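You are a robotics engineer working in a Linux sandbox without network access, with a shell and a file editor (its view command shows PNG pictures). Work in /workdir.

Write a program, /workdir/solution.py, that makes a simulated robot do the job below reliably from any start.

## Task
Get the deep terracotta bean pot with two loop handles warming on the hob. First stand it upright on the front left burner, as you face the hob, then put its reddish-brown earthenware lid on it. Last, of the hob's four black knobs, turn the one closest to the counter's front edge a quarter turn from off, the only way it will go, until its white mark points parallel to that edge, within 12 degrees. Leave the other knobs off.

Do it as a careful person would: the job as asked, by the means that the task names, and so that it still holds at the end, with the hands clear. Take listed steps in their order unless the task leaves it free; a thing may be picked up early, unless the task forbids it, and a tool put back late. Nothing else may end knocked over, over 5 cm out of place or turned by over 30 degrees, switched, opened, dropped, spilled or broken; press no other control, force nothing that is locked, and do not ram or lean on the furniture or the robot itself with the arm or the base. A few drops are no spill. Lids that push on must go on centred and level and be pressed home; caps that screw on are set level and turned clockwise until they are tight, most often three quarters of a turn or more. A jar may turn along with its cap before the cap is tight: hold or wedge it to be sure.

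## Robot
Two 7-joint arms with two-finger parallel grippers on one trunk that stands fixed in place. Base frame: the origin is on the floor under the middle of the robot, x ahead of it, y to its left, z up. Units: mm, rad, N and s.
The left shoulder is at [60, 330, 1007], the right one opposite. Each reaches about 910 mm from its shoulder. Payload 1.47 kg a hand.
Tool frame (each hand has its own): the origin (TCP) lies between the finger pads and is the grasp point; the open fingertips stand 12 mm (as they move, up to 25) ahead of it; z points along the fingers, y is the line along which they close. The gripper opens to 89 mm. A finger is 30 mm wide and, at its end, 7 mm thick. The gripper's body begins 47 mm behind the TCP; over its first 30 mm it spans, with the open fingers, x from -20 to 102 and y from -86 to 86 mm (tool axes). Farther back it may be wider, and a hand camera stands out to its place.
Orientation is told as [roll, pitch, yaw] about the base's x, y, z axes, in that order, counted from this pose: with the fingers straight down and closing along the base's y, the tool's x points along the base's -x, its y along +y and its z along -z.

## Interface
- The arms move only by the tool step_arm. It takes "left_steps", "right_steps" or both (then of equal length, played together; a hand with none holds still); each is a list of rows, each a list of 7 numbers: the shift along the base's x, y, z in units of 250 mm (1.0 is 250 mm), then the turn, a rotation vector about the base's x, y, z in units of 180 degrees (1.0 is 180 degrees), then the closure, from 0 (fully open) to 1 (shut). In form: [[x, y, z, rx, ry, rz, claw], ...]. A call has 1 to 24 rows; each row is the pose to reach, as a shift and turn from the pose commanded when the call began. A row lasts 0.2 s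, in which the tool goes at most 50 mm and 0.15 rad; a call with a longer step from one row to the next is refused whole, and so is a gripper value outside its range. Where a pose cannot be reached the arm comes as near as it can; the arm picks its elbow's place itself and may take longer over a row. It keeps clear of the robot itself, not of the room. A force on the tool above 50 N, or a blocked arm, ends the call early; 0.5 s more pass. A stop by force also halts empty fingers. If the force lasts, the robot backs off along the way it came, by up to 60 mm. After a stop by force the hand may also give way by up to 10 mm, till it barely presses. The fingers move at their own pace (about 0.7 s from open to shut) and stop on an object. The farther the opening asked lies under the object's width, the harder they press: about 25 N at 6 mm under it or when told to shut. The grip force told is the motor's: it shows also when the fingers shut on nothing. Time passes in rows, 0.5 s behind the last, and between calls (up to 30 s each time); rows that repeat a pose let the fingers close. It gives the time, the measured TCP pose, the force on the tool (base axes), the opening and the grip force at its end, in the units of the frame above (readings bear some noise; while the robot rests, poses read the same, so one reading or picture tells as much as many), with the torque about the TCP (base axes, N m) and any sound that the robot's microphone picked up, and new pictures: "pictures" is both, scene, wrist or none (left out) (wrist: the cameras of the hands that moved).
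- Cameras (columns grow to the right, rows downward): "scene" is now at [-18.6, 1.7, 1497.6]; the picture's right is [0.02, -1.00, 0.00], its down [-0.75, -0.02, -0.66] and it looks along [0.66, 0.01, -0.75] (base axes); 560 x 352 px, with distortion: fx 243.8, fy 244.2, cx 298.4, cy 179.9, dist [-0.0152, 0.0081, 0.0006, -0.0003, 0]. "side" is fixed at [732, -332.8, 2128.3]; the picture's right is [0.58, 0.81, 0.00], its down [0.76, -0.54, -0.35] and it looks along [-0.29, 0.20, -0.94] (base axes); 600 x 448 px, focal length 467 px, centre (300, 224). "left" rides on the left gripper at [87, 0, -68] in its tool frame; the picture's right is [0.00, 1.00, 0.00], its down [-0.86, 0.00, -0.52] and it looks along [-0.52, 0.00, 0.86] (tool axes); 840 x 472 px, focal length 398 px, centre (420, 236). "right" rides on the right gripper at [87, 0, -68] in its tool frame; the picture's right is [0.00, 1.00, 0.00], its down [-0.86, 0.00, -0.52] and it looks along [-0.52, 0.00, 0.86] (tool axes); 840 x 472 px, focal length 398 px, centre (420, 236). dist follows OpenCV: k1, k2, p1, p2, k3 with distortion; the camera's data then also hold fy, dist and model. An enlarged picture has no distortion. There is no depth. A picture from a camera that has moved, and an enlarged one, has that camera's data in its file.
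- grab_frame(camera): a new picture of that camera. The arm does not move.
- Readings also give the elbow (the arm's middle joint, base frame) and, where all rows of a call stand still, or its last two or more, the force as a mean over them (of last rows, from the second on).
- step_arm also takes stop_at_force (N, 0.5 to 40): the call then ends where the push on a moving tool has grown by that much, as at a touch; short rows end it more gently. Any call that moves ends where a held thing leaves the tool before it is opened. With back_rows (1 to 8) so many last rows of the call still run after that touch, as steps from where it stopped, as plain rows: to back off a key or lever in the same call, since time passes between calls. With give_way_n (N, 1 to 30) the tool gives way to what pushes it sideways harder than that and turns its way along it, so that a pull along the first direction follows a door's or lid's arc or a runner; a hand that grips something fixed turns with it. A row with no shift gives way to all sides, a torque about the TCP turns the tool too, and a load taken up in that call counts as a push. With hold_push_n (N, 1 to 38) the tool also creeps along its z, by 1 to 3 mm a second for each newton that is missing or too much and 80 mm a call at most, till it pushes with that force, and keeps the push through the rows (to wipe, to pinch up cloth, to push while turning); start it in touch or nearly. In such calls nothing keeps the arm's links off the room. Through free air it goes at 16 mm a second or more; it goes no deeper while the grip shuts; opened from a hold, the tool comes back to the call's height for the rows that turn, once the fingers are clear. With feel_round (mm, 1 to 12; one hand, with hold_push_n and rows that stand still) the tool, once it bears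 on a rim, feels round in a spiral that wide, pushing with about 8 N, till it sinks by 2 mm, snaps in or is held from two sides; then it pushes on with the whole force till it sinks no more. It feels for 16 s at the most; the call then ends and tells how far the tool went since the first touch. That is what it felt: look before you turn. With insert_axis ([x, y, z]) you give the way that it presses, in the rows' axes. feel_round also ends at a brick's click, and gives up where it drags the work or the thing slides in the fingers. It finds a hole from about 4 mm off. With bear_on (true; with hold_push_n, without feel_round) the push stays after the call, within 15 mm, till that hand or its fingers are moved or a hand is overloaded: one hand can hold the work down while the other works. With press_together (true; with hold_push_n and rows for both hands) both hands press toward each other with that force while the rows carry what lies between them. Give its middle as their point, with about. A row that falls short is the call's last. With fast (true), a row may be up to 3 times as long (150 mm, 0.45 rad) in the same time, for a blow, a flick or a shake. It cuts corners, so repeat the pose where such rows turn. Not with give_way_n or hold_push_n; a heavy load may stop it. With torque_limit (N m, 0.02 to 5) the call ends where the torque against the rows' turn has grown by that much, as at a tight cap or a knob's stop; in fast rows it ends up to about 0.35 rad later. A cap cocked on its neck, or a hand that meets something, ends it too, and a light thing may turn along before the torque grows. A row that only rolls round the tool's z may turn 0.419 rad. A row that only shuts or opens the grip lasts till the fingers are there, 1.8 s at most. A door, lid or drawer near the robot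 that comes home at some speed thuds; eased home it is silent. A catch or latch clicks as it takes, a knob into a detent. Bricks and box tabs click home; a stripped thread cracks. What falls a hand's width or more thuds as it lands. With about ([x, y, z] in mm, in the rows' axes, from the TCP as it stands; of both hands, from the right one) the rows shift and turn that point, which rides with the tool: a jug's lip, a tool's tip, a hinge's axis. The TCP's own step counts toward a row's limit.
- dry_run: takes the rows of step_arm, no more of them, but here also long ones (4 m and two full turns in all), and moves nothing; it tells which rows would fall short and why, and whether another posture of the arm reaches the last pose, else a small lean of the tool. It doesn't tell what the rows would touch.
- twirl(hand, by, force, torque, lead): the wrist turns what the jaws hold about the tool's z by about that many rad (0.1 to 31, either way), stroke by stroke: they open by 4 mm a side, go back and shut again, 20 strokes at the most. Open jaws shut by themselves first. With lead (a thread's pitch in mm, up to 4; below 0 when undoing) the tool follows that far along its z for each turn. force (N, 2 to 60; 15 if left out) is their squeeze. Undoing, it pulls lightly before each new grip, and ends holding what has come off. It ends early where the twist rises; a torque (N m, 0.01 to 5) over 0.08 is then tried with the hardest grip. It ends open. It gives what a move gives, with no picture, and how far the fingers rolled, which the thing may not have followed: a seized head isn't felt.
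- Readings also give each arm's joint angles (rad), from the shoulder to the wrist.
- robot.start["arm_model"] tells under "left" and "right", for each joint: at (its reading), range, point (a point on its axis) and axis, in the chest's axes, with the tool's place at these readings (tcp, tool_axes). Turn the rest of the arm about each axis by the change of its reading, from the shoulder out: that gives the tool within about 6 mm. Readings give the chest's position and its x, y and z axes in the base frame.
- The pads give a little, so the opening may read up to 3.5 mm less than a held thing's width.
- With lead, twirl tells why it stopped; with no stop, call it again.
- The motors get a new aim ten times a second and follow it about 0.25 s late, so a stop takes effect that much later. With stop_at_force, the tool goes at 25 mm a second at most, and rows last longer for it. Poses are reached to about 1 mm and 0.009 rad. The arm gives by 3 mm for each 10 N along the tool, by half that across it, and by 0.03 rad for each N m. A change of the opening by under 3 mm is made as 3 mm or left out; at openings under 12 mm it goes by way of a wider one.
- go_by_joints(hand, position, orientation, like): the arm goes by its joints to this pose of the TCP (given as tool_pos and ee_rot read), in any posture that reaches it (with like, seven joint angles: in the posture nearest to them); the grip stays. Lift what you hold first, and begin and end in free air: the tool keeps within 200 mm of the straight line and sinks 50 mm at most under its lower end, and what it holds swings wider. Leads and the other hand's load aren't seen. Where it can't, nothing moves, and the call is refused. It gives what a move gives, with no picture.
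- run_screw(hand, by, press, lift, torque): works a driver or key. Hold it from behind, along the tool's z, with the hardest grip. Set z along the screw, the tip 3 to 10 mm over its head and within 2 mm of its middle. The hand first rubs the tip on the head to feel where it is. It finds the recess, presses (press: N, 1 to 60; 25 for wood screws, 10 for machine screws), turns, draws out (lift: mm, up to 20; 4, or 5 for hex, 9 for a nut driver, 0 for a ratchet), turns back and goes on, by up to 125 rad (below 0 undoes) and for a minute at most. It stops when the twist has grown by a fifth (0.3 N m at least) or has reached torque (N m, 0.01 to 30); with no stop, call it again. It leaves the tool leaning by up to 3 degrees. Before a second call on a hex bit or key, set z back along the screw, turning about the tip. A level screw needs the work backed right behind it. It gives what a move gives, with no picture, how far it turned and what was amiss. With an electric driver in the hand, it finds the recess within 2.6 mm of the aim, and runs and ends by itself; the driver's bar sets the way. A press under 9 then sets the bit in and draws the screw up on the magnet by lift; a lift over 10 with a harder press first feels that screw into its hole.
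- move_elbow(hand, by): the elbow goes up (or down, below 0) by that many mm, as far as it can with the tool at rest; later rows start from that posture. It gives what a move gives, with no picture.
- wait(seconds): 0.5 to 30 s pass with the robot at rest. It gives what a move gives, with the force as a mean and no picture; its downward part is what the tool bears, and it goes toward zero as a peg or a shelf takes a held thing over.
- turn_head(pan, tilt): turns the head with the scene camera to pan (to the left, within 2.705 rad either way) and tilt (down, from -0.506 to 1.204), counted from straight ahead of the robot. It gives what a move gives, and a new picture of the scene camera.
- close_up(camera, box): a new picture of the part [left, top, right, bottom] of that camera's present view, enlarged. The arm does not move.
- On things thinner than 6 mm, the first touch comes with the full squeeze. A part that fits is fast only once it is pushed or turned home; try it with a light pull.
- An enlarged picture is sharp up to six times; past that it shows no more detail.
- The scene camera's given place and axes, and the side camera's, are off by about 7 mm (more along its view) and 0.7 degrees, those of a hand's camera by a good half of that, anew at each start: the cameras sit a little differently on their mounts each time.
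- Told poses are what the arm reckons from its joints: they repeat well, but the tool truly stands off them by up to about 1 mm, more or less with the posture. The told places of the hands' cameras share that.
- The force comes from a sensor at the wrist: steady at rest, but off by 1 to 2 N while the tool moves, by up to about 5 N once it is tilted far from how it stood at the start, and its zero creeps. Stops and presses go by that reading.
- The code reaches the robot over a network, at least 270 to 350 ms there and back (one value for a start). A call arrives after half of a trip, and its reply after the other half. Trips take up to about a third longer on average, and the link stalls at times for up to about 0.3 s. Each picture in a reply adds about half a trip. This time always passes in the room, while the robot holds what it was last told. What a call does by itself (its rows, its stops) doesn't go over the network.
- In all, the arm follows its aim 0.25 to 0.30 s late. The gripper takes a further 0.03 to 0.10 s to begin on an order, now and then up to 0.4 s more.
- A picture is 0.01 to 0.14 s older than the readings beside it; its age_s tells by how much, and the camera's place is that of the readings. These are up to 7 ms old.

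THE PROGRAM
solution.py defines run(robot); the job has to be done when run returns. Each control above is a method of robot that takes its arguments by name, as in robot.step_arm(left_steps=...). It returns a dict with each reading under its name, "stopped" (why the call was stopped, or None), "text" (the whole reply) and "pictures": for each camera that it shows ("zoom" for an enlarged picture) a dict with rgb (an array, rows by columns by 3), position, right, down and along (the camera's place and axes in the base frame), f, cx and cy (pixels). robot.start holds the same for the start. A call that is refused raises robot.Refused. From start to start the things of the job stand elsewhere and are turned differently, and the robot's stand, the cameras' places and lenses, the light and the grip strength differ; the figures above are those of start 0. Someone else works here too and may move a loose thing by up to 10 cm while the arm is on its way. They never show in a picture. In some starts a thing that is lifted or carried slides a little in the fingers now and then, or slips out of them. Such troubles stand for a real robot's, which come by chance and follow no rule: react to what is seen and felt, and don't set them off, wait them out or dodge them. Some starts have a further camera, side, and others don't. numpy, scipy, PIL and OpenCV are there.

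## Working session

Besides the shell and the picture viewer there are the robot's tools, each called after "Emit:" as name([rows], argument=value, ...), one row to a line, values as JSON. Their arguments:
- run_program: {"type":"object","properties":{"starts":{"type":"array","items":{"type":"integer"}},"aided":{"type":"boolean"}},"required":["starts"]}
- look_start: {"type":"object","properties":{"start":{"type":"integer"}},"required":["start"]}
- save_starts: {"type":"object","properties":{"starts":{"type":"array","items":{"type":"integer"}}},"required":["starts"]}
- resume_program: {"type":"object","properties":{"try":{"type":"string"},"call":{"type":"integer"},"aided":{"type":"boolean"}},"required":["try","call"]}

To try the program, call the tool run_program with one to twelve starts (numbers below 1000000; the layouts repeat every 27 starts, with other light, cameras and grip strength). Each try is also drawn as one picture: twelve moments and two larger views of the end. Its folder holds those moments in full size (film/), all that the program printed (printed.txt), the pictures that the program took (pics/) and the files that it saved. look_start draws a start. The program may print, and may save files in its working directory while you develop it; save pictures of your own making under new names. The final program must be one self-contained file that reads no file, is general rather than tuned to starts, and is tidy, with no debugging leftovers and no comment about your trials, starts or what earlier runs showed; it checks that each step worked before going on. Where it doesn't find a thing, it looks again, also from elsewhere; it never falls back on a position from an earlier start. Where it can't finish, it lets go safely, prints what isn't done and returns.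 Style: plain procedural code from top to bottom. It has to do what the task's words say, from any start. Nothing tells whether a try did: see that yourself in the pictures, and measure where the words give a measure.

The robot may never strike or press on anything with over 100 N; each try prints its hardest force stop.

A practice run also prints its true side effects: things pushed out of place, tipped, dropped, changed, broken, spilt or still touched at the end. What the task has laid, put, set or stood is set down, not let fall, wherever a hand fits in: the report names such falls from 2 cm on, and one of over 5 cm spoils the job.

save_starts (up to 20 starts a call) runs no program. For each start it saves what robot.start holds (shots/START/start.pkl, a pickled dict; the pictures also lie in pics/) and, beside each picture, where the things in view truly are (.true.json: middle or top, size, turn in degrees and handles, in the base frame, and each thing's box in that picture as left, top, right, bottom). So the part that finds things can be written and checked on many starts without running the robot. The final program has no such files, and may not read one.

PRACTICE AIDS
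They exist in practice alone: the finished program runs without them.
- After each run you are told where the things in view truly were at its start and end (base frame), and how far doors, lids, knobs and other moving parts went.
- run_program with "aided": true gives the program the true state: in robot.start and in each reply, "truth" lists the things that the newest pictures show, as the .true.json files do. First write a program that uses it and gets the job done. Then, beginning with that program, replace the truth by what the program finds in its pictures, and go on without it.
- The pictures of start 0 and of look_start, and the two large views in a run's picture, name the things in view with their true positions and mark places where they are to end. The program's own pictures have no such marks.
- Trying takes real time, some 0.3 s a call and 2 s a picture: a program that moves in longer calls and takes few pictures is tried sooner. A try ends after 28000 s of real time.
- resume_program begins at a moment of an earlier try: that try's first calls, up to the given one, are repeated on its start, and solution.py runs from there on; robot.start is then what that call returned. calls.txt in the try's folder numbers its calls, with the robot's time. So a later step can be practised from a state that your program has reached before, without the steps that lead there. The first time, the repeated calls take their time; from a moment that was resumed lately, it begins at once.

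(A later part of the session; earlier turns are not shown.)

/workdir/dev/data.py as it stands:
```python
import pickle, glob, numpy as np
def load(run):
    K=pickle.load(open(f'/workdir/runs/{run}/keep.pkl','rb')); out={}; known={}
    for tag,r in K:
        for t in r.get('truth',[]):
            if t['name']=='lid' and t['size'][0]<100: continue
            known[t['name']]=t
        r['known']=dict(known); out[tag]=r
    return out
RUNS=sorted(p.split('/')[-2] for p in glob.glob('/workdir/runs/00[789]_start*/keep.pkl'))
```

View /workdir/view/m.png

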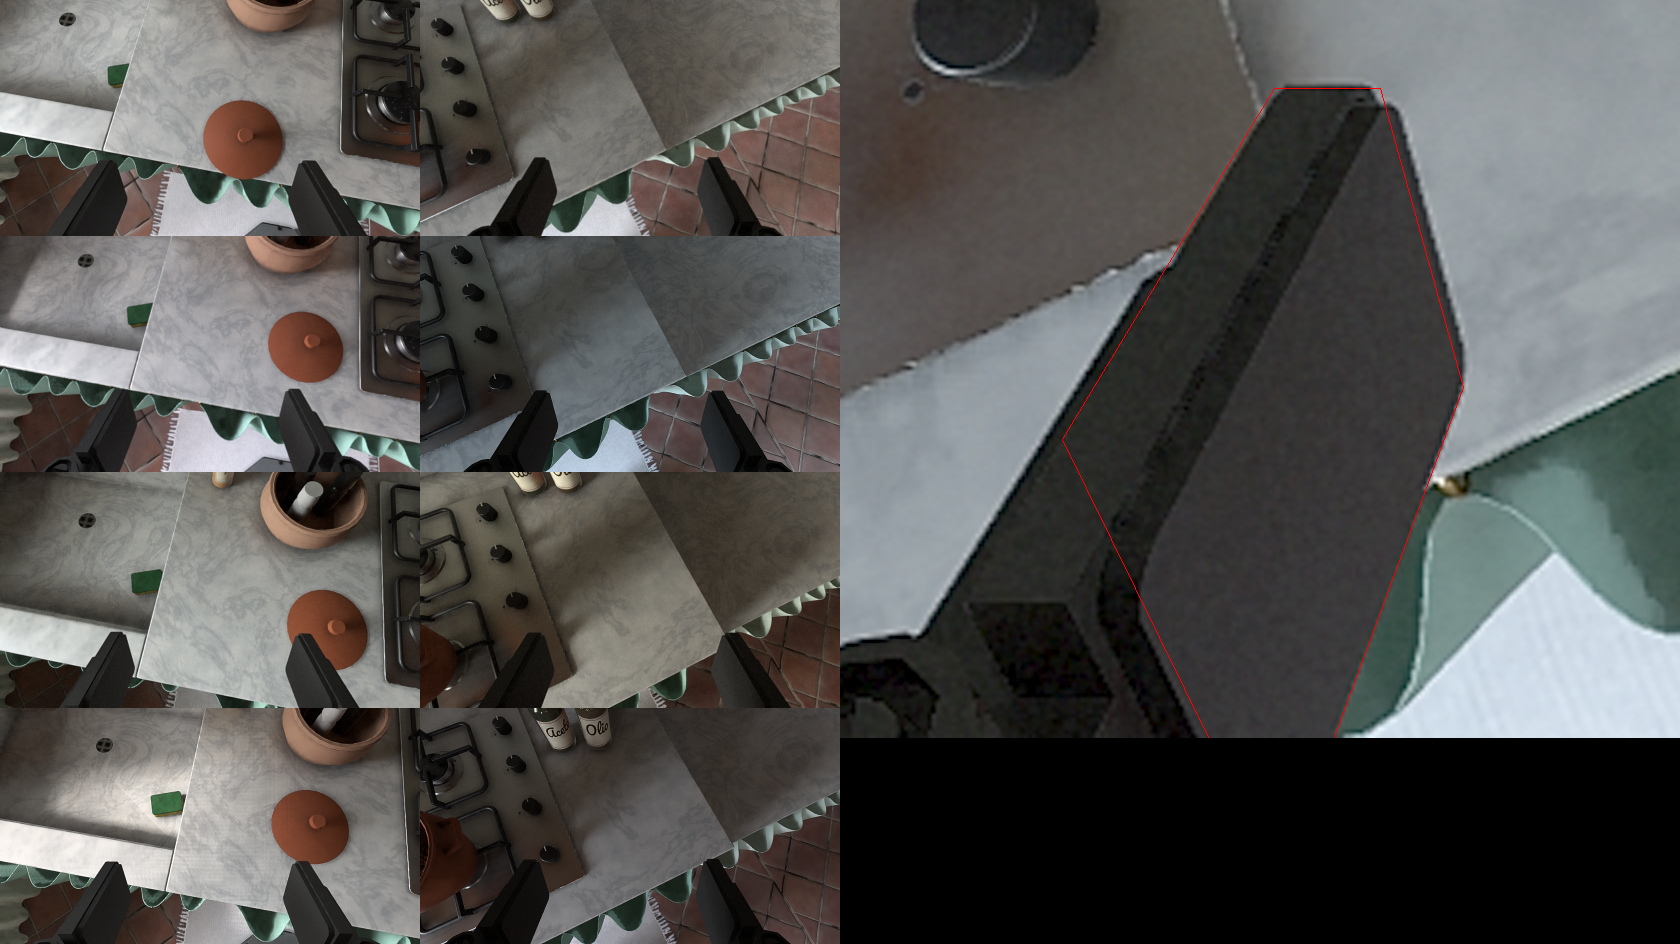

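```bash
cd /workdir; cat > dev/vis.py <<'E'
import cv2
import numpy as np
from scipy import ndimage
from scipy.spatial.transform import Rotation

UP = np.array([0.0, 0.0, 1.0])

def unit(v):
    return v / np.linalg.norm(v, axis=-1, keepdims=True)

def yawed(degrees):
    return Rotation.from_euler("z", degrees, degrees=True).as_matrix()

def box(xs, ys, zs):
    return np.array([[x, y, z] for x in xs for y in ys for z in zs], float)

def lathe(*rings):
    a = np.radians(np.arange(0, 360, 7.5))
    return np.vstack([np.column_stack([r * np.cos(a), r * np.sin(a), np.full(a.size, z)]) for r, z in rings])

def rod(start, end, radius):
    ball = radius * unit(np.delete(box((-1, 0, 1), (-1, 0, 1), (-1, 0, 1)), 13, axis=0))
    return np.vstack([ball + start, ball + end])

def project(pic, points):
    d = points - pic["position"]
    depth = np.maximum(d @ pic["along"], 1.0)
    return np.stack([pic["cx"] + pic["f"] * (d @ pic["right"]) / depth,
                     pic["cy"] + pic["f"] * (d @ pic["down"]) / depth], axis=-1)

def sample(pic, layer, points):
    uv = project(pic, points) - 0.5
    return ndimage.map_coordinates(pic[layer], [uv[..., 1], uv[..., 0]], order=1, cval=np.nan)

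def prepare(pic, shift=np.zeros(3)):
    rgb = cv2.GaussianBlur(pic["rgb"].astype(np.float32), (0, 0), 0.8)
    axes = np.column_stack([pic["right"], pic["down"], pic["along"]])
    return dict(pic, position=pic["position"] + axes @ shift,
                red=np.log((rgb[..., 0] + 12) / (rgb[..., 1] + 12)),
                dark=-np.log(rgb.mean(axis=2) + 25))

def outline(pic, parts, place, turn, hide=True):
    solids = [part @ turn.T + place for part in parts]
    flats = [project(pic, solid).astype(np.float32) for solid in solids]
    hulls = [cv2.convexHull(flat, returnPoints=False)[:, 0] for flat in flats]
    points, normals = [], []
    for i, (solid, hull) in enumerate(zip(solids, hulls)):
        loop = solid[np.append(hull, hull[0])]
        run = np.append(0, np.cumsum(np.linalg.norm(np.diff(loop, axis=0), axis=1)))
        at = np.arange(0.5, run[-1], max(2.0, run[-1] / 200))
        spots = np.column_stack([np.interp(at, run, loop[:, k]) for k in range(3)])
        out = unit(np.cross(np.diff(loop, axis=0)[np.searchsorted(run, at) - 1], spots - pic["position"]))
        free = np.ones(len(spots), bool)
        if hide:
            for j in range(len(solids)):
                if j != i:
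                    free &= [cv2.pointPolygonTest(flats[j][hulls[j]], tuple(uv), False) < 0 for uv in project(pic, spots + out)]
        points.append(spots[free]); normals.append(out[free])
    return np.vstack(points), np.vstack(normals)

def edges(pic, layer, points, normals, window):
    offsets = np.linspace(-window, window, 41)
    pixel = np.linalg.norm(points - pic["position"], axis=1)[:, None] / pic["f"]
    gap = np.maximum(1.5 * pixel, window / 15)
    inner, outer = (sample(pic, layer, points[:, None] + (offsets + s * gap)[..., None] * normals[:, None]) for s in (-1, 1))
    drop = inner - outer
    seen = np.isfinite(drop[:, 20])
    drop = np.nan_to_num(drop)
    best = np.argmax(drop * (1 - 0.4 * (offsets / window) ** 2), axis=1)
    return offsets[best], drop[np.arange(len(best)), best], seen, pixel[:, 0]

def fit(pics, layer, parts, place, turn, freedom, windows, hide=True, dbg=None):
    place = np.array(place, float)
    for window in windows:
        rows = []
        for pic in pics:
            points, normals = outline(pic, parts, place, turn, hide)
            miss, drop, seen, pixel = edges(pic, layer, points, normals, window)
            rows.append(np.column_stack([normals, np.cross(points - place, normals) / 100, miss, drop, pixel, points])[seen])
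        rows = np.vstack(rows)
        if len(rows) < 20:
            return place, turn, 0.0
        jac, miss, drop, pixel = rows[:, :6] * freedom, rows[:, 6], rows[:, 7], rows[:, 8]
        step = np.zeros(6)
        for scale in window * np.array([1, 0.5, 0.3, 0.2, 0.15, 0.15]):
            weight = np.clip(drop / 0.3, 0, 1) ** 2 / (1 + ((miss - jac @ step) / scale) ** 2) ** 2
            step = np.linalg.solve(jac.T @ (jac * weight[:, None]) + 0.05 * np.eye(6), jac.T @ (weight * miss))
        place = place + step[:3] * freedom[:3]
        turn = Rotation.from_rotvec(step[3:] * freedom[3:] / 100).as_matrix() @ turn
    res = miss - jac @ step
    if dbg is not None: dbg.update(points=rows[:, 9:], res=res, drop=drop, normals=rows[:, :3])
    return place, turn, np.mean((drop > 0.12) & (np.abs(res) < 1.0 + pixel))

SHIFT = np.array([1, 1, 1, 0, 0, 0.]); SLIDE = np.array([1, 1, 0, 0, 0, 1.]); UPRIGHT = np.array([1, 1, 1, 0, 0, 1.]); ANY = np.ones(6)
FINGERS = [box((-15, 15), (s * 44.3, s * 51.5), (-15, 12)) for s in (-1, 1)]
def tool_of(pic):
    y = pic["right"]; c, s = np.cos(np.radians(31.2)), np.sin(np.radians(31.2))
    x = -s * pic["along"] - c * pic["down"]; z = c * pic["along"] - s * pic["down"]
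    R = np.column_stack([x, y, z])
    return pic["position"] - R @ [87, 0, -68], R
E
cat > dev/g5.py <<'E'
import sys; sys.path.insert(0,'dev')
from vis import *
from data import *
np.set_printoptions(precision=2,suppress=True,linewidth=200)
allo=[]; nd=0
for i in range(27):
    s=pickle.load(open(f'shots/{i}/start.pkl','rb'))
    for h in ('left','right'):
        nd+='dist' in s['pictures'][h]
        pic=prepare(s['pictures'][h]); p,R=tool_of(pic)
        q,_,sup=fit([pic],'dark',FINGERS,p,R,SHIFT,(7,4,2,2))
        allo.append([*(R.T@(q-p)),sup])
allo=np.array(allo); print(nd,set(pickle.load(open(f'shots/{i}/start.pkl','rb'))['pictures']['scene'].get('model') for i in range(27)), 'mean',allo.mean(0),'sd',allo.std(0),'max',np.abs(allo).max(0), np.sort(allo[:,3])[:8])
for run in RUNS:
    D=load(run)
    for h,tags in (('left',('start','parkL','look','potlook','lidfar')),('right',('start','parkR','look','knobfar'))):
        o=[]
        for t in tags:
            if t in D:
                pic=prepare(D[t]['pictures'][h]); p,R=tool_of(pic)
                q,_,sup=fit([pic],'dark',FINGERS,p,R,SHIFT,(7,4,2,2))
                o.append(f'{(R.T@(q-p)).round(1)} {sup:.2f}')
        print(run,h,*o)
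E
python3 dev/g5.py
```

```text
0 {'radial'} mean [-0.22 -0.24 -1.18  0.64] sd [2.63 2.41 3.33 0.09] max [7.7  5.02 9.52 0.82] [0.44 0.46 0.48 0.5  0.5  0.51 0.51 0.51]
007_start0 left [ 1.5  1.4 -5.1] 0.64 [ 5.9 -1.2 -9.1] 0.83 [ 5.8 -1.2 -9.2] 0.83 [ 5.8 -1.2 -9.1] 0.84 [ 5.8 -1.3 -9. ] 0.70
007_start0 right [-4.1 -1.7  4. ] 0.69 [-4.4 -1.9  3.9] 0.74 [-4.1 -1.8  3.6] 0.64
007_start1 left [-0.9 -1.8  2.8] 0.65 [-1.9 -1.6  4.8] 0.63 [-1.7 -1.6  4.4] 0.66 [-2.  -1.6  5. ] 0.67 [-1.8 -1.7  4.9] 0.73
007_start1 right [-1.6 -0.5  3.2] 0.71 [-1.6 -0.5  3.3] 0.69 [-1.6 -0.5  3.1] 0.69 [-1.6 -0.5  3.2] 0.68
007_start16 left [ 0.4 -0.1 -4.5] 0.68 [ 0.3  0.1 -3.5] 0.73 [ 0.4  0.1 -3.6] 0.80 [ 0.4  0.1 -3.7] 0.77 [ 0.3  0.1 -3.6] 0.77
007_start16 right [ 3.9  1.6 -7.1] 0.82 [ 3.9  1.6 -7.1] 0.68 [ 3.9  1.6 -7.5] 0.71 [ 3.5  1.6 -6.7] 0.81
007_start2 left [-0.3  1.   2.5] 0.50 [ 4.2 -1.5 -2.2] 0.67 [ 4.2 -1.6 -2.3] 0.77 [ 3.8 -1.6 -1.7] 0.72 [ 3.8 -1.6 -1.7] 0.78
007_start2 right [ 2.4 -4.5  1.6] 0.59 [ 2.4 -4.6  1.6] 0.60 [ 2.4 -4.5  1.3] 0.61
007_start23 left [ 5.3  2.9 -9.5] 0.75 [ 5.1  3.  -9.3] 0.76 [ 5.   2.9 -9.3] 0.85 [ 5.1  2.9 -9.3] 0.86 [-3.2 -3.   0.8] 0.39
007_start23 right [-3.8 -2.9  1.7] 0.68 [-4.  -2.9  6.3] 0.68 [-3.8 -2.9  1.7] 0.66 [-4.1 -2.8  6.1] 0.67
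007_start9 left [ 2.9  1.8 -4.4] 0.73 [ 3.3  1.8 -5.3] 0.76 [ 3.1  1.7 -5.1] 0.80 [ 2.9  1.7 -4.7] 0.79 [ 2.8  1.7 -5. ] 0.61
007_start9 right [ 0.6 -4.3 -8.1] 0.46 [ 3.5 -7.8 -0.3] 0.69 [ 3.6 -7.7 -0.4] 0.62 [ 3.2 -7.8  0.1] 0.75
```

```bash
cd /workdir; cat >> dev/vis.py <<'E'

def grid(*axes):
    return np.stack(np.meshgrid(*axes), axis=-1).reshape(-1, len(axes))

def search(pics, layer, parts, places, turn, gap, hide=True):
    middle = places.mean(axis=0)
    scores = np.zeros(len(places))
    for pic in pics:
        points, normals = outline(pic, parts, middle, turn, hide)
        for point, normal in list(zip(points - middle, normals))[::1 + len(points) // 150]:
            drop = sample(pic, layer, places + (point - gap * normal)) - sample(pic, layer, places + (point + gap * normal))
            scores += np.clip(np.nan_to_num(drop), -0.5, 0.5)
    return scores

def calibrate(raws, dbg=None):
    pics = [prepare(raw) for raw in raws]
    p, R = tool_of(pics[0])
    axes = np.column_stack([pics[0][k] for k in ("right", "down", "along")])
    pics = [dict(pics[0], dark=pic["dark"]) for pic in pics]
    places = p + grid(np.arange(-10, 11), np.arange(-10, 11), np.arange(-16, 17, 2)) @ axes.T
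    q = places[np.argmax(search(pics, "dark", FINGERS, places, R, 1.2))]
    q, _, sup = fit(pics, "dark", FINGERS, q, R, SHIFT, (2, 1.5, 1.5), dbg=dbg)
    if dbg is not None: dbg['points'] = (dbg['points'] - q) @ R
    return axes.T @ (p - q), sup
E
cat > dev/g5.py <<'E'
import sys,time; sys.path.insert(0,'dev')
from vis import *
from data import *
np.set_printoptions(precision=2,suppress=True,linewidth=200)
allo=[]; P=[];Rs=[]
t0=time.time()
for i in range(27):
    s=pickle.load(open(f'shots/{i}/start.pkl','rb'))
    for h in ('left','right'):
        d={}; o,sup=calibrate([s['pictures'][h]],d); allo.append([*o,sup])
        k=d['drop']>0.3; P.append(d['points'][k]); Rs.append(d['res'][k])
print((time.time()-t0)/54)
allo=np.array(allo); print('mean',allo.mean(0),'sd',allo.std(0),'max',np.abs(allo).max(0), np.sort(allo[:,3])[:8])
P=np.vstack(P); Rs=np.concatenate(Rs); P[:,1]=abs(P[:,1]); key=(P/4).round().astype(int)
for k in np.unique(key,axis=0):
    m=(key==k).all(1)
    if m.sum()>30: print(P[m].mean(0).round(),round(np.median(Rs[m]),2),end=' | ')
print()
for run in RUNS:
    D=load(run)
    for h,tags in (('left',('start','parkL','look','potlook','lidfar')),('right',('start','parkR','look','knobfar'))):
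        o=[]
        for t in tags:
            if t in D:
                q,sup=calibrate([D[t]['pictures'][h]]); o.append(f'{q.round(1)} {sup:.2f}')
        print(run,h,*o)
E
python3 dev/g5.py
```

```text
0.17031484180026585
mean [-0.14 -0.64 -0.31  0.66] sd [3.53 2.28 5.51 0.09] max [ 8.03  6.89 15.3   0.83] [0.43 0.44 0.5  0.52 0.53 0.53 0.54 0.55]
[-15.  44. -12.] -0.06 | [-15.  44.  -8.] -0.01 | [-15.  44.  -4.] -0.01 | [-15.  44.  -0.] -0.05 | [-15.  44.   4.] -0.04 | [-15.  44.   8.] -0.04 | [-15.  44.  11.] -0.21 | [-12.  44.  12.] 0.0 | [-8. 44. 12.] 0.04 | [-4. 44. 12.] 0.02 | [ 0. 44. 12.] 0.04 | [ 4. 44. 12.] 0.01 | [  5.  52. -15.] 0.97 | [ 8. 44. 12.] 0.04 | [  7.  51. -15.] -0.4 | [12. 44. 12.] -0.27 | [15. 45. 12.] -1.34 | [15. 47. 12.] -0.35 | [ 15.  52. -15.] 0.81 | [ 15.  51. -12.] 0.75 | [15. 51. -8.] 0.69 | [15. 51. -4.] 0.07 | [15. 51.  0.] -0.01 | [15. 51.  4.] -0.01 | [15. 51.  8.] -0.03 | [15. 51. 11.] -0.17 | 
007_start0 left [ 1.2  0.3 10.9] 0.72 [ 1.2  0.3 10.8] 0.84 [ 1.2  0.2 10.8] 0.84 [ 1.2  0.3 10.7] 0.84 [ 1.3  0.4 10.7] 0.72
007_start0 right [ 1.7 -1.4 -5.5] 0.68 [ 1.9 -1.7 -5.6] 0.77 [ 1.8 -1.7 -5.3] 0.64
007_start1 left [ 1.8  0.6 -2.6] 0.67 [ 1.6  0.9 -5.1] 0.63 [ 1.6  0.9 -4.7] 0.66 [ 1.6  0.9 -5.3] 0.67 [ 1.7  1.  -5.2] 0.73
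007_start1 right [ 0.5  0.4 -3.6] 0.72 [ 0.5  0.4 -3.7] 0.70 [ 0.5  0.3 -3.5] 0.69 [ 0.5  0.3 -3.5] 0.68
007_start16 left [ 0.1 -2.   4. ] 0.70 [-0.1 -1.6  3.2] 0.74 [-0.1 -1.6  3.2] 0.80 [-0.  -1.6  3.4] 0.77 [-0.1 -1.6  3.2] 0.78
007_start16 right [-1.6 -0.4  8.1] 0.83 [-1.6 -0.3  8. ] 0.68 [-1.6 -0.7  8.5] 0.72 [-1.6 -0.5  7.5] 0.81
007_start2 left [ -5.1  -6.  -15.3] 0.43 [1.5 2.5 4.1] 0.67 [1.6 2.5 4.1] 0.77 [1.6 2.4 3.4] 0.73 [1.6 2.4 3.4] 0.78
007_start2 right [ 4.5  2.9 -0.2] 0.61 [ 4.6  2.9 -0.2] 0.61 [4.5 2.8 0.1] 0.61
007_start23 left [-2.9 -0.4 10.8] 0.75 [-2.9 -0.5 10.6] 0.77 [-2.9 -0.5 10.5] 0.85 [-2.9 -0.5 10.6] 0.86 [ 3.8 -7.3 -7.1] 0.56
007_start23 right [ 2.9 -2.4 -3.4] 0.68 [ 2.8 -0.2 -7.4] 0.70 [ 2.9  0.  -7.6] 0.61 [ 2.8 -0.3 -7.4] 0.68
007_start9 left [-1.7  0.2  5.3] 0.74 [-1.8 -0.   6.2] 0.83 [-1.7 -0.   6. ] 0.80 [-1.7  0.   5.6] 0.79 [  4.6  -9.3 -12.7] 0.59
007_start9 right [7.7 3.1 2. ] 0.71 [7.8 2.9 2.1] 0.73 [7.7 2.9 2.1] 0.63 [7.8 2.8 1.5] 0.74
```

```bash
cd /workdir; ls; ls dev runs; cat dev/lib.py; cat dev/e5.py
```

```text
dev
pics
runs
shots
solution.py
start0
view
dev:
data.py
e1.py
e2.py
e3.py
e4.py
e5.py
g1.py
g2.py
g3.py
g4.py
g5.py
lib.py
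mk.sh
mont.py
summ.py
vis.py

runs:
003_start3
004_start4
005_start4
006_start4
007_start0
007_start1
007_start16
007_start2
007_start23
007_start9
import numpy as np, pickle
from scipy.spatial.transform import Rotation as Rot
R0 = np.diag([-1.0, 1.0, -1.0])
def unit(v):
    v=np.asarray(v,float); return v/np.linalg.norm(v)
def rot_of(rpy): return Rot.from_euler('xyz', rpy).as_matrix() @ R0
def rpy_of(R): return Rot.from_matrix(R @ R0.T).as_euler('xyz')
def pose(r, hand): return np.array(r[hand+'_tool_pos'],float), rot_of(r[hand+'_ee_rot'])
def frame(z, x):
    z=unit(z); x=np.asarray(x,float); x=unit(x-z*(x@z)); return np.column_stack([x,np.cross(z,x),z])
def tool(heading, tilt, roll=0.0):
    "heading: azimuth the fingers lean toward; tilt from straight down; roll about tool z (deg)"
    return Rot.from_euler('z',heading,degrees=True).as_matrix()@Rot.from_euler('y',-tilt,degrees=True).as_matrix()@R0@Rot.from_euler('z',roll,degrees=True).as_matrix()
CHEST=np.array([0,0,1007.0])
def rodr(a,t):
    K=np.array([[0,-a[2],a[1]],[a[2],0,-a[0]],[-a[1],a[0],0]])
    return np.eye(3)+np.sin(t)*K+(1-np.cos(t))*K@K
def fk(m,q):
    R=np.eye(3); t=np.zeros(3); P=[];A=[]
    for i in range(7):
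        p=np.array(m['point'][i]); a=unit(m['axis'][i])
        P.append(R@p+t+CHEST); A.append(R@a)
        Ri=rodr(a,q[i]-m['at'][i]); t=t+R@(p-Ri@p); R=R@Ri
    return R@np.array(m['tcp'])+t+CHEST, R@np.array(m['tool_axes']).T, np.array(P), np.array(A)
def ik(m,p,R,q0,n=100):
    q=np.array(q0,float); lo,hi=np.array(m['range']).T
    for _ in range(n):
        pp,RR,P,A=fk(m,q)
        e=np.r_[(p-pp)/300, Rot.from_matrix(R@RR.T).as_rotvec()]
        if np.linalg.norm(e)<1e-3: break
        J=np.vstack([np.cross(A,pp-P).T/300,A.T])
        dq=J.T@np.linalg.solve(J@J.T+0.003*np.eye(6),e)
        dq*=min(1,0.3/np.abs(dq).max())
        q=np.clip(q+dq,lo+0.03,hi-0.03)
    return q,np.linalg.norm(e[:3])*300,np.linalg.norm(e[3:])
def brief(r,hands=('left','right')):
    s='t=%.1f'%r['time_s']
    for h in hands:
        s+=' | %s p=%s rpy=%s F=%s T=%s w=%s gf=%s q=%s'%(h[0],r[h+'_tool_pos'],r[h+'_ee_rot'],r[h+'_contact_force'],r[h+'_wrist_torque'],r[h+'_gripper_width'],r[h+'_gripper_force'],r[h+'_joint angles'])
    if r['stopped']: s+=' STOP: '+str(r['stopped'])
    return s
STATE={}
def begin(robot):
    STATE['r']=robot.start
    for h in ('left','right'):
        STATE[h]=pose(robot.start,h); STATE[h+'_claw']=1-robot.start[h+'_gripper_width']/89 if robot.start[h+'_gripper_force']<3 else 1.0
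        STATE[h+'_claw']=float(np.clip(STATE[h+'_claw'],0,1))
def move(robot, step=45.0, turn=0.14, opts=None, **goals):
    "goals: left=(p,R[,claw])"
    opts=opts or {}
    n=1
    for h,g in goals.items():
        p0,Ra=STATE[h]
        n=max(n,int(np.ceil(np.linalg.norm(np.array(g[0])-p0)/step)),int(np.ceil(Rot.from_matrix(g[1]@Ra.T).magnitude()/turn)))
        if len(g)>2: STATE[h+'_claw']=g[2]
    while n>0:
        k=min(n,24); kw={}
        for h,g in goals.items():
            p0,Ra=STATE[h]; d=(np.array(g[0])-p0); rv=Rot.from_matrix(g[1]@Ra.T).as_rotvec()
            kw[h+'_steps']=[[*(d*(i+1)/n/250),*(rv*(i+1)/n/np.pi),STATE[h+'_claw']] for i in range(k)]
            kw[h+'_steps']=[[float(v) for v in row] for row in kw[h+'_steps']]
            STATE[h]=(p0+d*k/n,Rot.from_rotvec(rv*k/n).as_matrix()@Ra)
        r=robot.step_arm(**kw,**opts); STATE['r']=r
        n-=k
        for h in goals:
            p,R=pose(r,h)
            if r['stopped'] or np.linalg.norm(p-STATE[h][0])>8: 
                print('   resync',h,np.round(p-STATE[h][0],1), r['text'][:300] if not r['stopped'] else '')
                STATE[h]=(p,R)
        if r['stopped']: break
    print(brief(r,tuple(goals)))
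    return r
def joints(robot,h,p,R,like=None):
    kw={} if like is None else {'like':[float(v) for v in like]}
    r=robot.go_by_joints(hand=h,position=[float(v) for v in p],orientation=[float(v) for v in rpy_of(R)],**kw)
    STATE[h]=pose(r,h); STATE['r']=r
    print('J',brief(r,(h,)))
    return r
def project(pic,P):
    d=np.asarray(P,float)-pic['position']
    x=d@pic['right']/(d@pic['along']); y=d@pic['down']/(d@pic['along'])
    if 'dist' in pic:
        k1,k2,p1,p2,k3=pic['dist']; r2=x*x+y*y; s=1+k1*r2+k2*r2**2+k3*r2**3
        x,y=x*s+2*p1*x*y+p2*(r2+2*x*x), y*s+p1*(r2+2*y*y)+2*p2*x*y
    return np.stack([pic['cx']+pic['f']*x,pic['cy']+pic.get('fy',pic['f'])*y],-1)
def truth(r):
    return {t['name']:t for t in r['truth']}
def zoom(robot,cam,pic,P,half_mm):
    c=project(pic,P); d=(np.asarray(P)-pic['position'])@pic['along']; hw=half_mm*pic['f']/d
    H,W=pic['rgb'].shape[:2]
    box=[max(0,c[0]-hw),max(0,c[1]-hw*.75),min(W,c[0]+hw),min(H,c[1]+hw*.75)]
    return robot.close_up(camera=cam,box=[int(v) for v in box])['pictures']['zoom']
UP=np.array([0,0,1.])
LOOK=[0,-0.5,0,1.8,0,1.3,0]; SIDEWAYS=[0.1,-0.2,0,2.1,2.0,0.9,2.3]
SH={'left':np.array([60,330,1007.]),'right':np.array([60,-330,1007.])}
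def head(h,p): return np.degrees(np.arctan2(p[1]-SH[h][1],p[0]-SH[h][0]))
def handle_pose(top,yaw,s):
    a,b=np.radians(12),np.radians(58)
    v=np.array([np.cos(yaw),np.sin(yaw),0]); u=s*np.cross(UP,v)
    w=-(np.cos(a)*u+np.sin(a)*UP)
    z=np.cos(b)*v+np.sin(b)*w; x=-np.sin(b)*v+np.cos(b)*w
    return top+112.5*u+2*v-16*UP-16*z, frame(z,x)
KNOWN={}; KEEP=[]
def note(r,tag):
    for t in r.get('truth',[]):
        if t['name']=='lid' and t['size'][0]<100: continue
        if t['name'] in('lid','bean pot','hob front left ring','hob front left knob'):
            KNOWN[t['name']]=t
    KEEP.append((tag,r))
    print('@',tag,'t=%.0f'%r['time_s'],*[(n[:3],KNOWN[n]['centre'],KNOWN[n]['yaw'],KNOWN[n]['tilt']) for n in('bean pot','lid')],'w',r['left_gripper_width'],r['right_gripper_width'],'Fz',r['left_contact_force'][2],r['right_contact_force'][2],r.get('heard',''),r['stopped'] or '')
def mv(robot,tag=None,may=False,**k):
    if tag: k.setdefault('opts',{}).setdefault('pictures','wrist')
    r=move(robot,**k)
    if tag: note(r,tag)
    if (r['stopped'] and not may) or 'short' in r['text']: print('@ FAIL',r['text'][:300],r['stopped']); note(robot.grab_frame(camera='scene'),'fail'); note(robot.wait(seconds=2),'fail'); note(robot.grab_frame(camera='scene'),'fail2'); raise RuntimeError
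    return r
def run(robot):
    g=robot.grab_frame
    def grab(camera):
        r=g(camera=camera); return {**STATE['r'],**r}
    class W: 
        def __getattr__(s,n): return grab if n=='grab_frame' else getattr(robot,n)
    try: body(W())
    except RuntimeError: pass
    pickle.dump(KEEP,open('keep.pkl','wb'))
def body(robot):
    begin(robot); note(robot.start,'start')
    pot=lambda:(np.array(KNOWN['bean pot']['centre'])+[0,0,60],np.radians(KNOWN['bean pot']['yaw']+90))
    goal=np.array(KNOWN['hob front left ring']['top'])+[0,0,120]; knob=goal+[-60,-415,-134]
    joints(robot,'left',[470,470,1270],tool(10,45,180),LOOK)
    joints(robot,'right',[470,-620,1270],tool(-25,45,180),LOOK)
    r=robot.turn_head(pan=0,tilt=0.68); note(r,'head')
    note({**r,'pictures':{'zoom':zoom(robot,'scene',r['pictures']['scene'],goal+[80,-50,-100],520)}},'headzoom')
    note(robot.grab_frame('left'),'parkL'); note(robot.grab_frame('right'),'parkR')
    top,yaw=pot()
    mv(robot,'look',left=(goal+[-70,40,100],tool(head('left',goal),45,180)),right=(top+[-110,-40,140],tool(head('right',top),45,180)))
    top,yaw=pot()
    mv(robot,left=([470,top[1]+330,1270],tool(0,45,180)),right=([470,top[1]-230,1270],tool(0,45,180)))
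    G={h:handle_pose(top,yaw,s) for h,s in (('left',1),('right',-1))}
    for h,s in (('left',1),('right',-1)):
        p,R=G[h]
        joints(robot,h,p-130*R[:,2]+110*UP,R,SIDEWAYS)
    for tag,back in (('far',110),('pre',50),('at',0)):
        top,yaw=pot(); G={h:handle_pose(top,yaw,s) for h,s in (('left',1),('right',-1))}
        mv(robot,tag,**{h:(p-back*R[:,2],R,0.55) for h,(p,R) in G.items()},opts=dict(stop_at_force=6))
    r=mv(robot,'shut',**{h:(p,R,1.0) for h,(p,R) in G.items()})
    if min(r['left_gripper_width'],r['right_gripper_width'])<3: return
    mv(robot,'up',**{h:(p+13*UP,R) for h,(p,R) in G.items()},step=4)
    d=goal-top
    mv(robot,'half',**{h:(p+13*UP+d/2,R) for h,(p,R) in G.items()},step=15)
    mv(robot,'there',**{h:(p+13*UP+d,R) for h,(p,R) in G.items()},step=15)
    mv(robot,**{h:(p+d,R) for h,(p,R) in G.items()},step=2)
    mv(robot,**{h:(p+d,R,0.55) for h,(p,R) in G.items()})
    mv(robot,'off',**{h:(p+d-70*R[:,2],R) for h,(p,R) in G.items()},step=20)
    mv(robot,**{h:(p+d-130*R[:,2]+110*UP,R,0) for h,(p,R) in G.items()})
    joints(robot,'right',[470,-620,1270],tool(-25,45,180),LOOK)
    joints(robot,'left',[470,400,1270],tool(10,45,180),LOOK)
    note(robot.grab_frame('scene'),'head2')
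    top,yaw=pot(); R2=tool(head('left',top),38,180)
    mv(robot,'potlook',left=(top+[0,0,110]-60*unit(R2[:,2]*[1,1,0]),R2))
    lid=lambda:np.array(KNOWN['lid']['centre'])-[0,0,21]
    R=tool(head('left',lid()),38,180); z=R[:,2]; f=unit(z*[1,1,0])
    mv(robot,'lidfar',left=(lid()+[0,0,250]-60*f,R))
    grip=lambda:lid()+[0,0,45]-4*f
    mv(robot,'lidmid',left=(grip()+100*UP-25*f,R,0.4))
    mv(robot,'lidnear',left=(grip()+40*UP,R,0.4))
    L=lid(); p=grip()
    mv(robot,'lidat',left=(p,R),opts=dict(stop_at_force=3))
    mv(robot,'lidshut',left=(p,R,1.0))
    mv(robot,'lidlift',left=(p+20*UP,R),step=5)
    mv(robot,'lidup',left=(p+195*UP,R),step=25)
    p2=top+R2@R.T@(p-L)
    mv(robot,'over',left=(p2+27*UP,R2),step=25)
    mv(robot,'down',may=True,left=(p2-10*UP,R2),step=3,opts=dict(stop_at_force=4))
    p3=STATE['left'][0]
    mv(robot,left=(p3,R2,0.4))
    mv(robot,left=(p3+40*UP,R2),step=15)
    mv(robot,'done',left=(top+[0,0,130]-50*unit(R2[:,2]*[1,1,0]),R2,0))
    mv(robot,left=([470,400,1270],tool(10,45,180)))
    mv(robot,'knobfar',right=(knob+[-40,0,130],tool(0,25,180),0))
    mv(robot,'knobnear',right=(knob+[-5,0,50],tool(0,10,180),0.25))
    R=tool(45,0,180); p=knob+[0,0,4]
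    mv(robot,right=(knob+[0,0,50],R))
    mv(robot,right=(p,R),opts=dict(stop_at_force=5))
    mv(robot,right=(p,R,1.0))
    mv(robot,'turned',may=True,right=(p,tool(-45,0,180)),turn=0.07,opts=dict(torque_limit=0.5))
    R=STATE['right'][1]
    mv(robot,right=(p,R,0.25))
    mv(robot,right=(p+50*UP,R),step=15)
    mv(robot,'knobend',right=(knob+[-40,0,130],tool(0,25,180),0))
    mv(robot,right=([470,-620,1270],tool(-25,45,180)))
    note(robot.grab_frame('scene'),'head3')
```

```bash
cd /workdir; cat dev/vis.py; cat dev/data.py; cat dev/g5.py; cat dev/mont.py; cat dev/mk.sh
```

```text
import cv2
import numpy as np
from scipy import ndimage
from scipy.spatial.transform import Rotation

UP = np.array([0.0, 0.0, 1.0])

def unit(v):
    return v / np.linalg.norm(v, axis=-1, keepdims=True)

def yawed(degrees):
    return Rotation.from_euler("z", degrees, degrees=True).as_matrix()

def box(xs, ys, zs):
    return np.array([[x, y, z] for x in xs for y in ys for z in zs], float)

def lathe(*rings):
    a = np.radians(np.arange(0, 360, 7.5))
    return np.vstack([np.column_stack([r * np.cos(a), r * np.sin(a), np.full(a.size, z)]) for r, z in rings])

def rod(start, end, radius):
    ball = radius * unit(np.delete(box((-1, 0, 1), (-1, 0, 1), (-1, 0, 1)), 13, axis=0))
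    return np.vstack([ball + start, ball + end])

def project(pic, points):
    d = points - pic["position"]
    depth = np.maximum(d @ pic["along"], 1.0)
    return np.stack([pic["cx"] + pic["f"] * (d @ pic["right"]) / depth,
                     pic["cy"] + pic["f"] * (d @ pic["down"]) / depth], axis=-1)

def sample(pic, layer, points):
    uv = project(pic, points) - 0.5
    return ndimage.map_coordinates(pic[layer], [uv[..., 1], uv[..., 0]], order=1, cval=np.nan)

def prepare(pic, shift=np.zeros(3)):
    rgb = cv2.GaussianBlur(pic["rgb"].astype(np.float32), (0, 0), 0.8)
    axes = np.column_stack([pic["right"], pic["down"], pic["along"]])
    return dict(pic, position=pic["position"] + axes @ shift,
                red=np.log((rgb[..., 0] + 12) / (rgb[..., 1] + 12)),
                dark=-np.log(rgb.mean(axis=2) + 25))

def outline(pic, parts, place, turn, hide=True):
    solids = [part @ turn.T + place for part in parts]
    flats = [project(pic, solid).astype(np.float32) for solid in solids]
    hulls = [cv2.convexHull(flat, returnPoints=False)[:, 0] for flat in flats]
    points, normals = [], []
    for i, (solid, hull) in enumerate(zip(solids, hulls)):
        loop = solid[np.append(hull, hull[0])]
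        run = np.append(0, np.cumsum(np.linalg.norm(np.diff(loop, axis=0), axis=1)))
        at = np.arange(0.5, run[-1], max(2.0, run[-1] / 200))
        spots = np.column_stack([np.interp(at, run, loop[:, k]) for k in range(3)])
        out = unit(np.cross(np.diff(loop, axis=0)[np.searchsorted(run, at) - 1], spots - pic["position"]))
        free = np.ones(len(spots), bool)
        if hide:
            for j in range(len(solids)):
                if j != i:
                    free &= [cv2.pointPolygonTest(flats[j][hulls[j]], tuple(uv), False) < 0 for uv in project(pic, spots + out)]
        points.append(spots[free]); normals.append(out[free])
    return np.vstack(points), np.vstack(normals)

def edges(pic, layer, points, normals, window):
    offsets = np.linspace(-window, window, 41)
    pixel = np.linalg.norm(points - pic["position"], axis=1)[:, None] / pic["f"]
    gap = np.maximum(1.5 * pixel, window / 15)
    inner, outer = (sample(pic, layer, points[:, None] + (offsets + s * gap)[..., None] * normals[:, None]) for s in (-1, 1))
    drop = inner - outer
    seen = np.isfinite(drop[:, 20])
    drop = np.nan_to_num(drop)
    best = np.argmax(drop * (1 - 0.4 * (offsets / window) ** 2), axis=1)
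    return offsets[best], drop[np.arange(len(best)), best], seen, pixel[:, 0]

def fit(pics, layer, parts, place, turn, freedom, windows, hide=True, dbg=None):
    place = np.array(place, float)
    for window in windows:
        rows = []
        for pic in pics:
            points, normals = outline(pic, parts, place, turn, hide)
            miss, drop, seen, pixel = edges(pic, layer, points, normals, window)
            rows.append(np.column_stack([normals, np.cross(points - place, normals) / 100, miss, drop, pixel, points])[seen])
        rows = np.vstack(rows)
        if len(rows) < 20:
            return place, turn, 0.0
        jac, miss, drop, pixel = rows[:, :6] * freedom, rows[:, 6], rows[:, 7], rows[:, 8]
        step = np.zeros(6)
        for scale in window * np.array([1, 0.5, 0.3, 0.2, 0.15, 0.15]):
            weight = np.clip(drop / 0.3, 0, 1) ** 2 / (1 + ((miss - jac @ step) / scale) ** 2) ** 2
            step = np.linalg.solve(jac.T @ (jac * weight[:, None]) + 0.05 * np.eye(6), jac.T @ (weight * miss))
        place = place + step[:3] * freedom[:3]
        turn = Rotation.from_rotvec(step[3:] * freedom[3:] / 100).as_matrix() @ turn
    res = miss - jac @ step
    if dbg is not None: dbg.update(points=rows[:, 9:], res=res, drop=drop, normals=rows[:, :3])
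    return place, turn, np.mean((drop > 0.12) & (np.abs(res) < 1.0 + pixel))

SHIFT = np.array([1, 1, 1, 0, 0, 0.]); SLIDE = np.array([1, 1, 0, 0, 0, 1.]); UPRIGHT = np.array([1, 1, 1, 0, 0, 1.]); ANY = np.ones(6)
FINGERS = [box((-15, 15), (s * 44.3, s * 51.5), (-15, 12)) for s in (-1, 1)]
def tool_of(pic):
    y = pic["right"]; c, s = np.cos(np.radians(31.2)), np.sin(np.radians(31.2))
    x = -s * pic["along"] - c * pic["down"]; z = c * pic["along"] - s * pic["down"]
    R = np.column_stack([x, y, z])
    return pic["position"] - R @ [87, 0, -68], R

def grid(*axes):
    return np.stack(np.meshgrid(*axes), axis=-1).reshape(-1, len(axes))

def search(pics, layer, parts, places, turn, gap, hide=True):
    middle = places.mean(axis=0)
    scores = np.zeros(len(places))
    for pic in pics:
        points, normals = outline(pic, parts, middle, turn, hide)
        for point, normal in list(zip(points - middle, normals))[::1 + len(points) // 150]:
            drop = sample(pic, layer, places + (point - gap * normal)) - sample(pic, layer, places + (point + gap * normal))
            scores += np.clip(np.nan_to_num(drop), -0.5, 0.5)
    return scores

def calibrate(raws, dbg=None):
    pics = [prepare(raw) for raw in raws]
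    p, R = tool_of(pics[0])
    axes = np.column_stack([pics[0][k] for k in ("right", "down", "along")])
    pics = [dict(pics[0], dark=pic["dark"]) for pic in pics]
    places = p + grid(np.arange(-10, 11), np.arange(-10, 11), np.arange(-16, 17, 2)) @ axes.T
    q = places[np.argmax(search(pics, "dark", FINGERS, places, R, 1.2))]
    q, _, sup = fit(pics, "dark", FINGERS, q, R, SHIFT, (2, 1.5, 1.5), dbg=dbg)
    if dbg is not None: dbg['points'] = (dbg['points'] - q) @ R
    return axes.T @ (p - q), sup
import pickle, glob, numpy as np
def load(run):
    K=pickle.load(open(f'/workdir/runs/{run}/keep.pkl','rb')); out={}; known={}
    for tag,r in K:
        for t in r.get('truth',[]):
            if t['name']=='lid' and t['size'][0]<100: continue
            known[t['name']]=t
        r['known']=dict(known); out[tag]=r
    return out
RUNS=sorted(p.split('/')[-2] for p in glob.glob('/workdir/runs/00[789]_start*/keep.pkl'))
import sys,time; sys.path.insert(0,'dev')
from vis import *
from data import *
np.set_printoptions(precision=2,suppress=True,linewidth=200)
allo=[]; P=[];Rs=[]
t0=time.time()
for i in range(27):
    s=pickle.load(open(f'shots/{i}/start.pkl','rb'))
    for h in ('left','right'):
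        d={}; o,sup=calibrate([s['pictures'][h]],d); allo.append([*o,sup])
        k=d['drop']>0.3; P.append(d['points'][k]); Rs.append(d['res'][k])
print((time.time()-t0)/54)
allo=np.array(allo); print('mean',allo.mean(0),'sd',allo.std(0),'max',np.abs(allo).max(0), np.sort(allo[:,3])[:8])
P=np.vstack(P); Rs=np.concatenate(Rs); P[:,1]=abs(P[:,1]); key=(P/4).round().astype(int)
for k in np.unique(key,axis=0):
    m=(key==k).all(1)
    if m.sum()>30: print(P[m].mean(0).round(),round(np.median(Rs[m]),2),end=' | ')
print()
for run in RUNS:
    D=load(run)
    for h,tags in (('left',('start','parkL','look','potlook','lidfar')),('right',('start','parkR','look','knobfar'))):
        o=[]
        for t in tags:
            if t in D:
                q,sup=calibrate([D[t]['pictures'][h]]); o.append(f'{q.round(1)} {sup:.2f}')
        print(run,h,*o)
import sys, cv2, numpy as np
out=sys.argv[1]; cols=int(sys.argv[2]); fs=sys.argv[3:]
ims=[cv2.imread(f) for f in fs]
W=max(i.shape[1] for i in ims); H=max(i.shape[0] for i in ims)
t=[]
for f,i in zip(fs,ims):
    c=np.zeros((H,W,3),np.uint8); c[:i.shape[0],:i.shape[1]]=i
    cv2.putText(c,f.split('/')[-1][:-4]+' '+(f.split('/')[-3] if f.count('/')>2 else ''),(5,18),0,.55,(0,255,255),1); t.append(c)
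while len(t)%cols: t.append(np.zeros((H,W,3),np.uint8))
g=np.vstack([np.hstack(t[k:k+cols]) for k in range(0,len(t),cols)])
if g.shape[1]>1800: s=1800/g.shape[1]; g=cv2.resize(g,None,fx=s,fy=s,interpolation=cv2.INTER_AREA)
cv2.imwrite(out,g)
#!/bin/bash
cat /workdir/dev/lib.py /workdir/dev/$1 > /workdir/solution.py
```

```bash
cd /workdir; ls runs/007_start1/pics | grep png | tr '\n' ' '; cat shots/0/pics/000_scene.true.json | head -c 3000
```

```text
000_left.png 000_right.png 000_scene.png 000_side.png 004_scene.png 005_zoom.png 006_left.png 007_right.png 008_left.png 008_right.png 014_left.png 014_right.png 016_left.png 016_right.png 017_left.png 017_right.png 019_left.png 019_right.png 020_left.png 020_right.png 022_left.png 022_right.png 023_left.png 023_right.png 027_left.png 027_right.png 033_scene.png 034_left.png 035_left.png 037_left.png 038_left.png 039_left.png 041_left.png 042_left.png 043_left.png 045_left.png 046_left.png 050_left.png 053_right.png 054_right.png 059_right.png 063_right.png 066_scene.png {"time_s": 0.0, "things": [{"name": "bean pot", "centre": [700.0, -157.0, 1038.0], "size": [234.0, 170.0, 120.0], "yaw": -90.0, "tilt": 0, "foot_top_z": [978.0, 1098.0], "box": [317, 75, 390, 131]}, {"name": "hob front left ring", "top": [700.0, 75.0, 978.0], "size": [170.0, 170.0], "yaw": -90.0}, {"name": "lid", "centre": [562.0, 411.0, 951.0], "size": [176.0, 176.0, 42.0], "yaw": -81.0, "tilt": 0, "foot_top_z": [930.0, 972.0], "box": [150, 138, 206, 176]}, {"name": "hob front left knob", "centre": [640.0, -340.0, 950.0], "handles": [[640.0, -340.0, 953.0]], "moves": "turns", "axis": [0.0, 0.0, -1.0], "pivot": [640.0, -340.0, 936.0], "now": 0.0, "shut_open": [0.0, 160.0], "box": [395, 132, 408, 145]}]}
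```

```bash
cd /workdir; P=runs/007_start1/pics; python dev/mont.py view/m.png 2 $P/005_zoom.png $P/006_left.png $P/007_right.png $P/008_left.png $P/008_right.png $P/034_left.png
```

```text
(no output)
```

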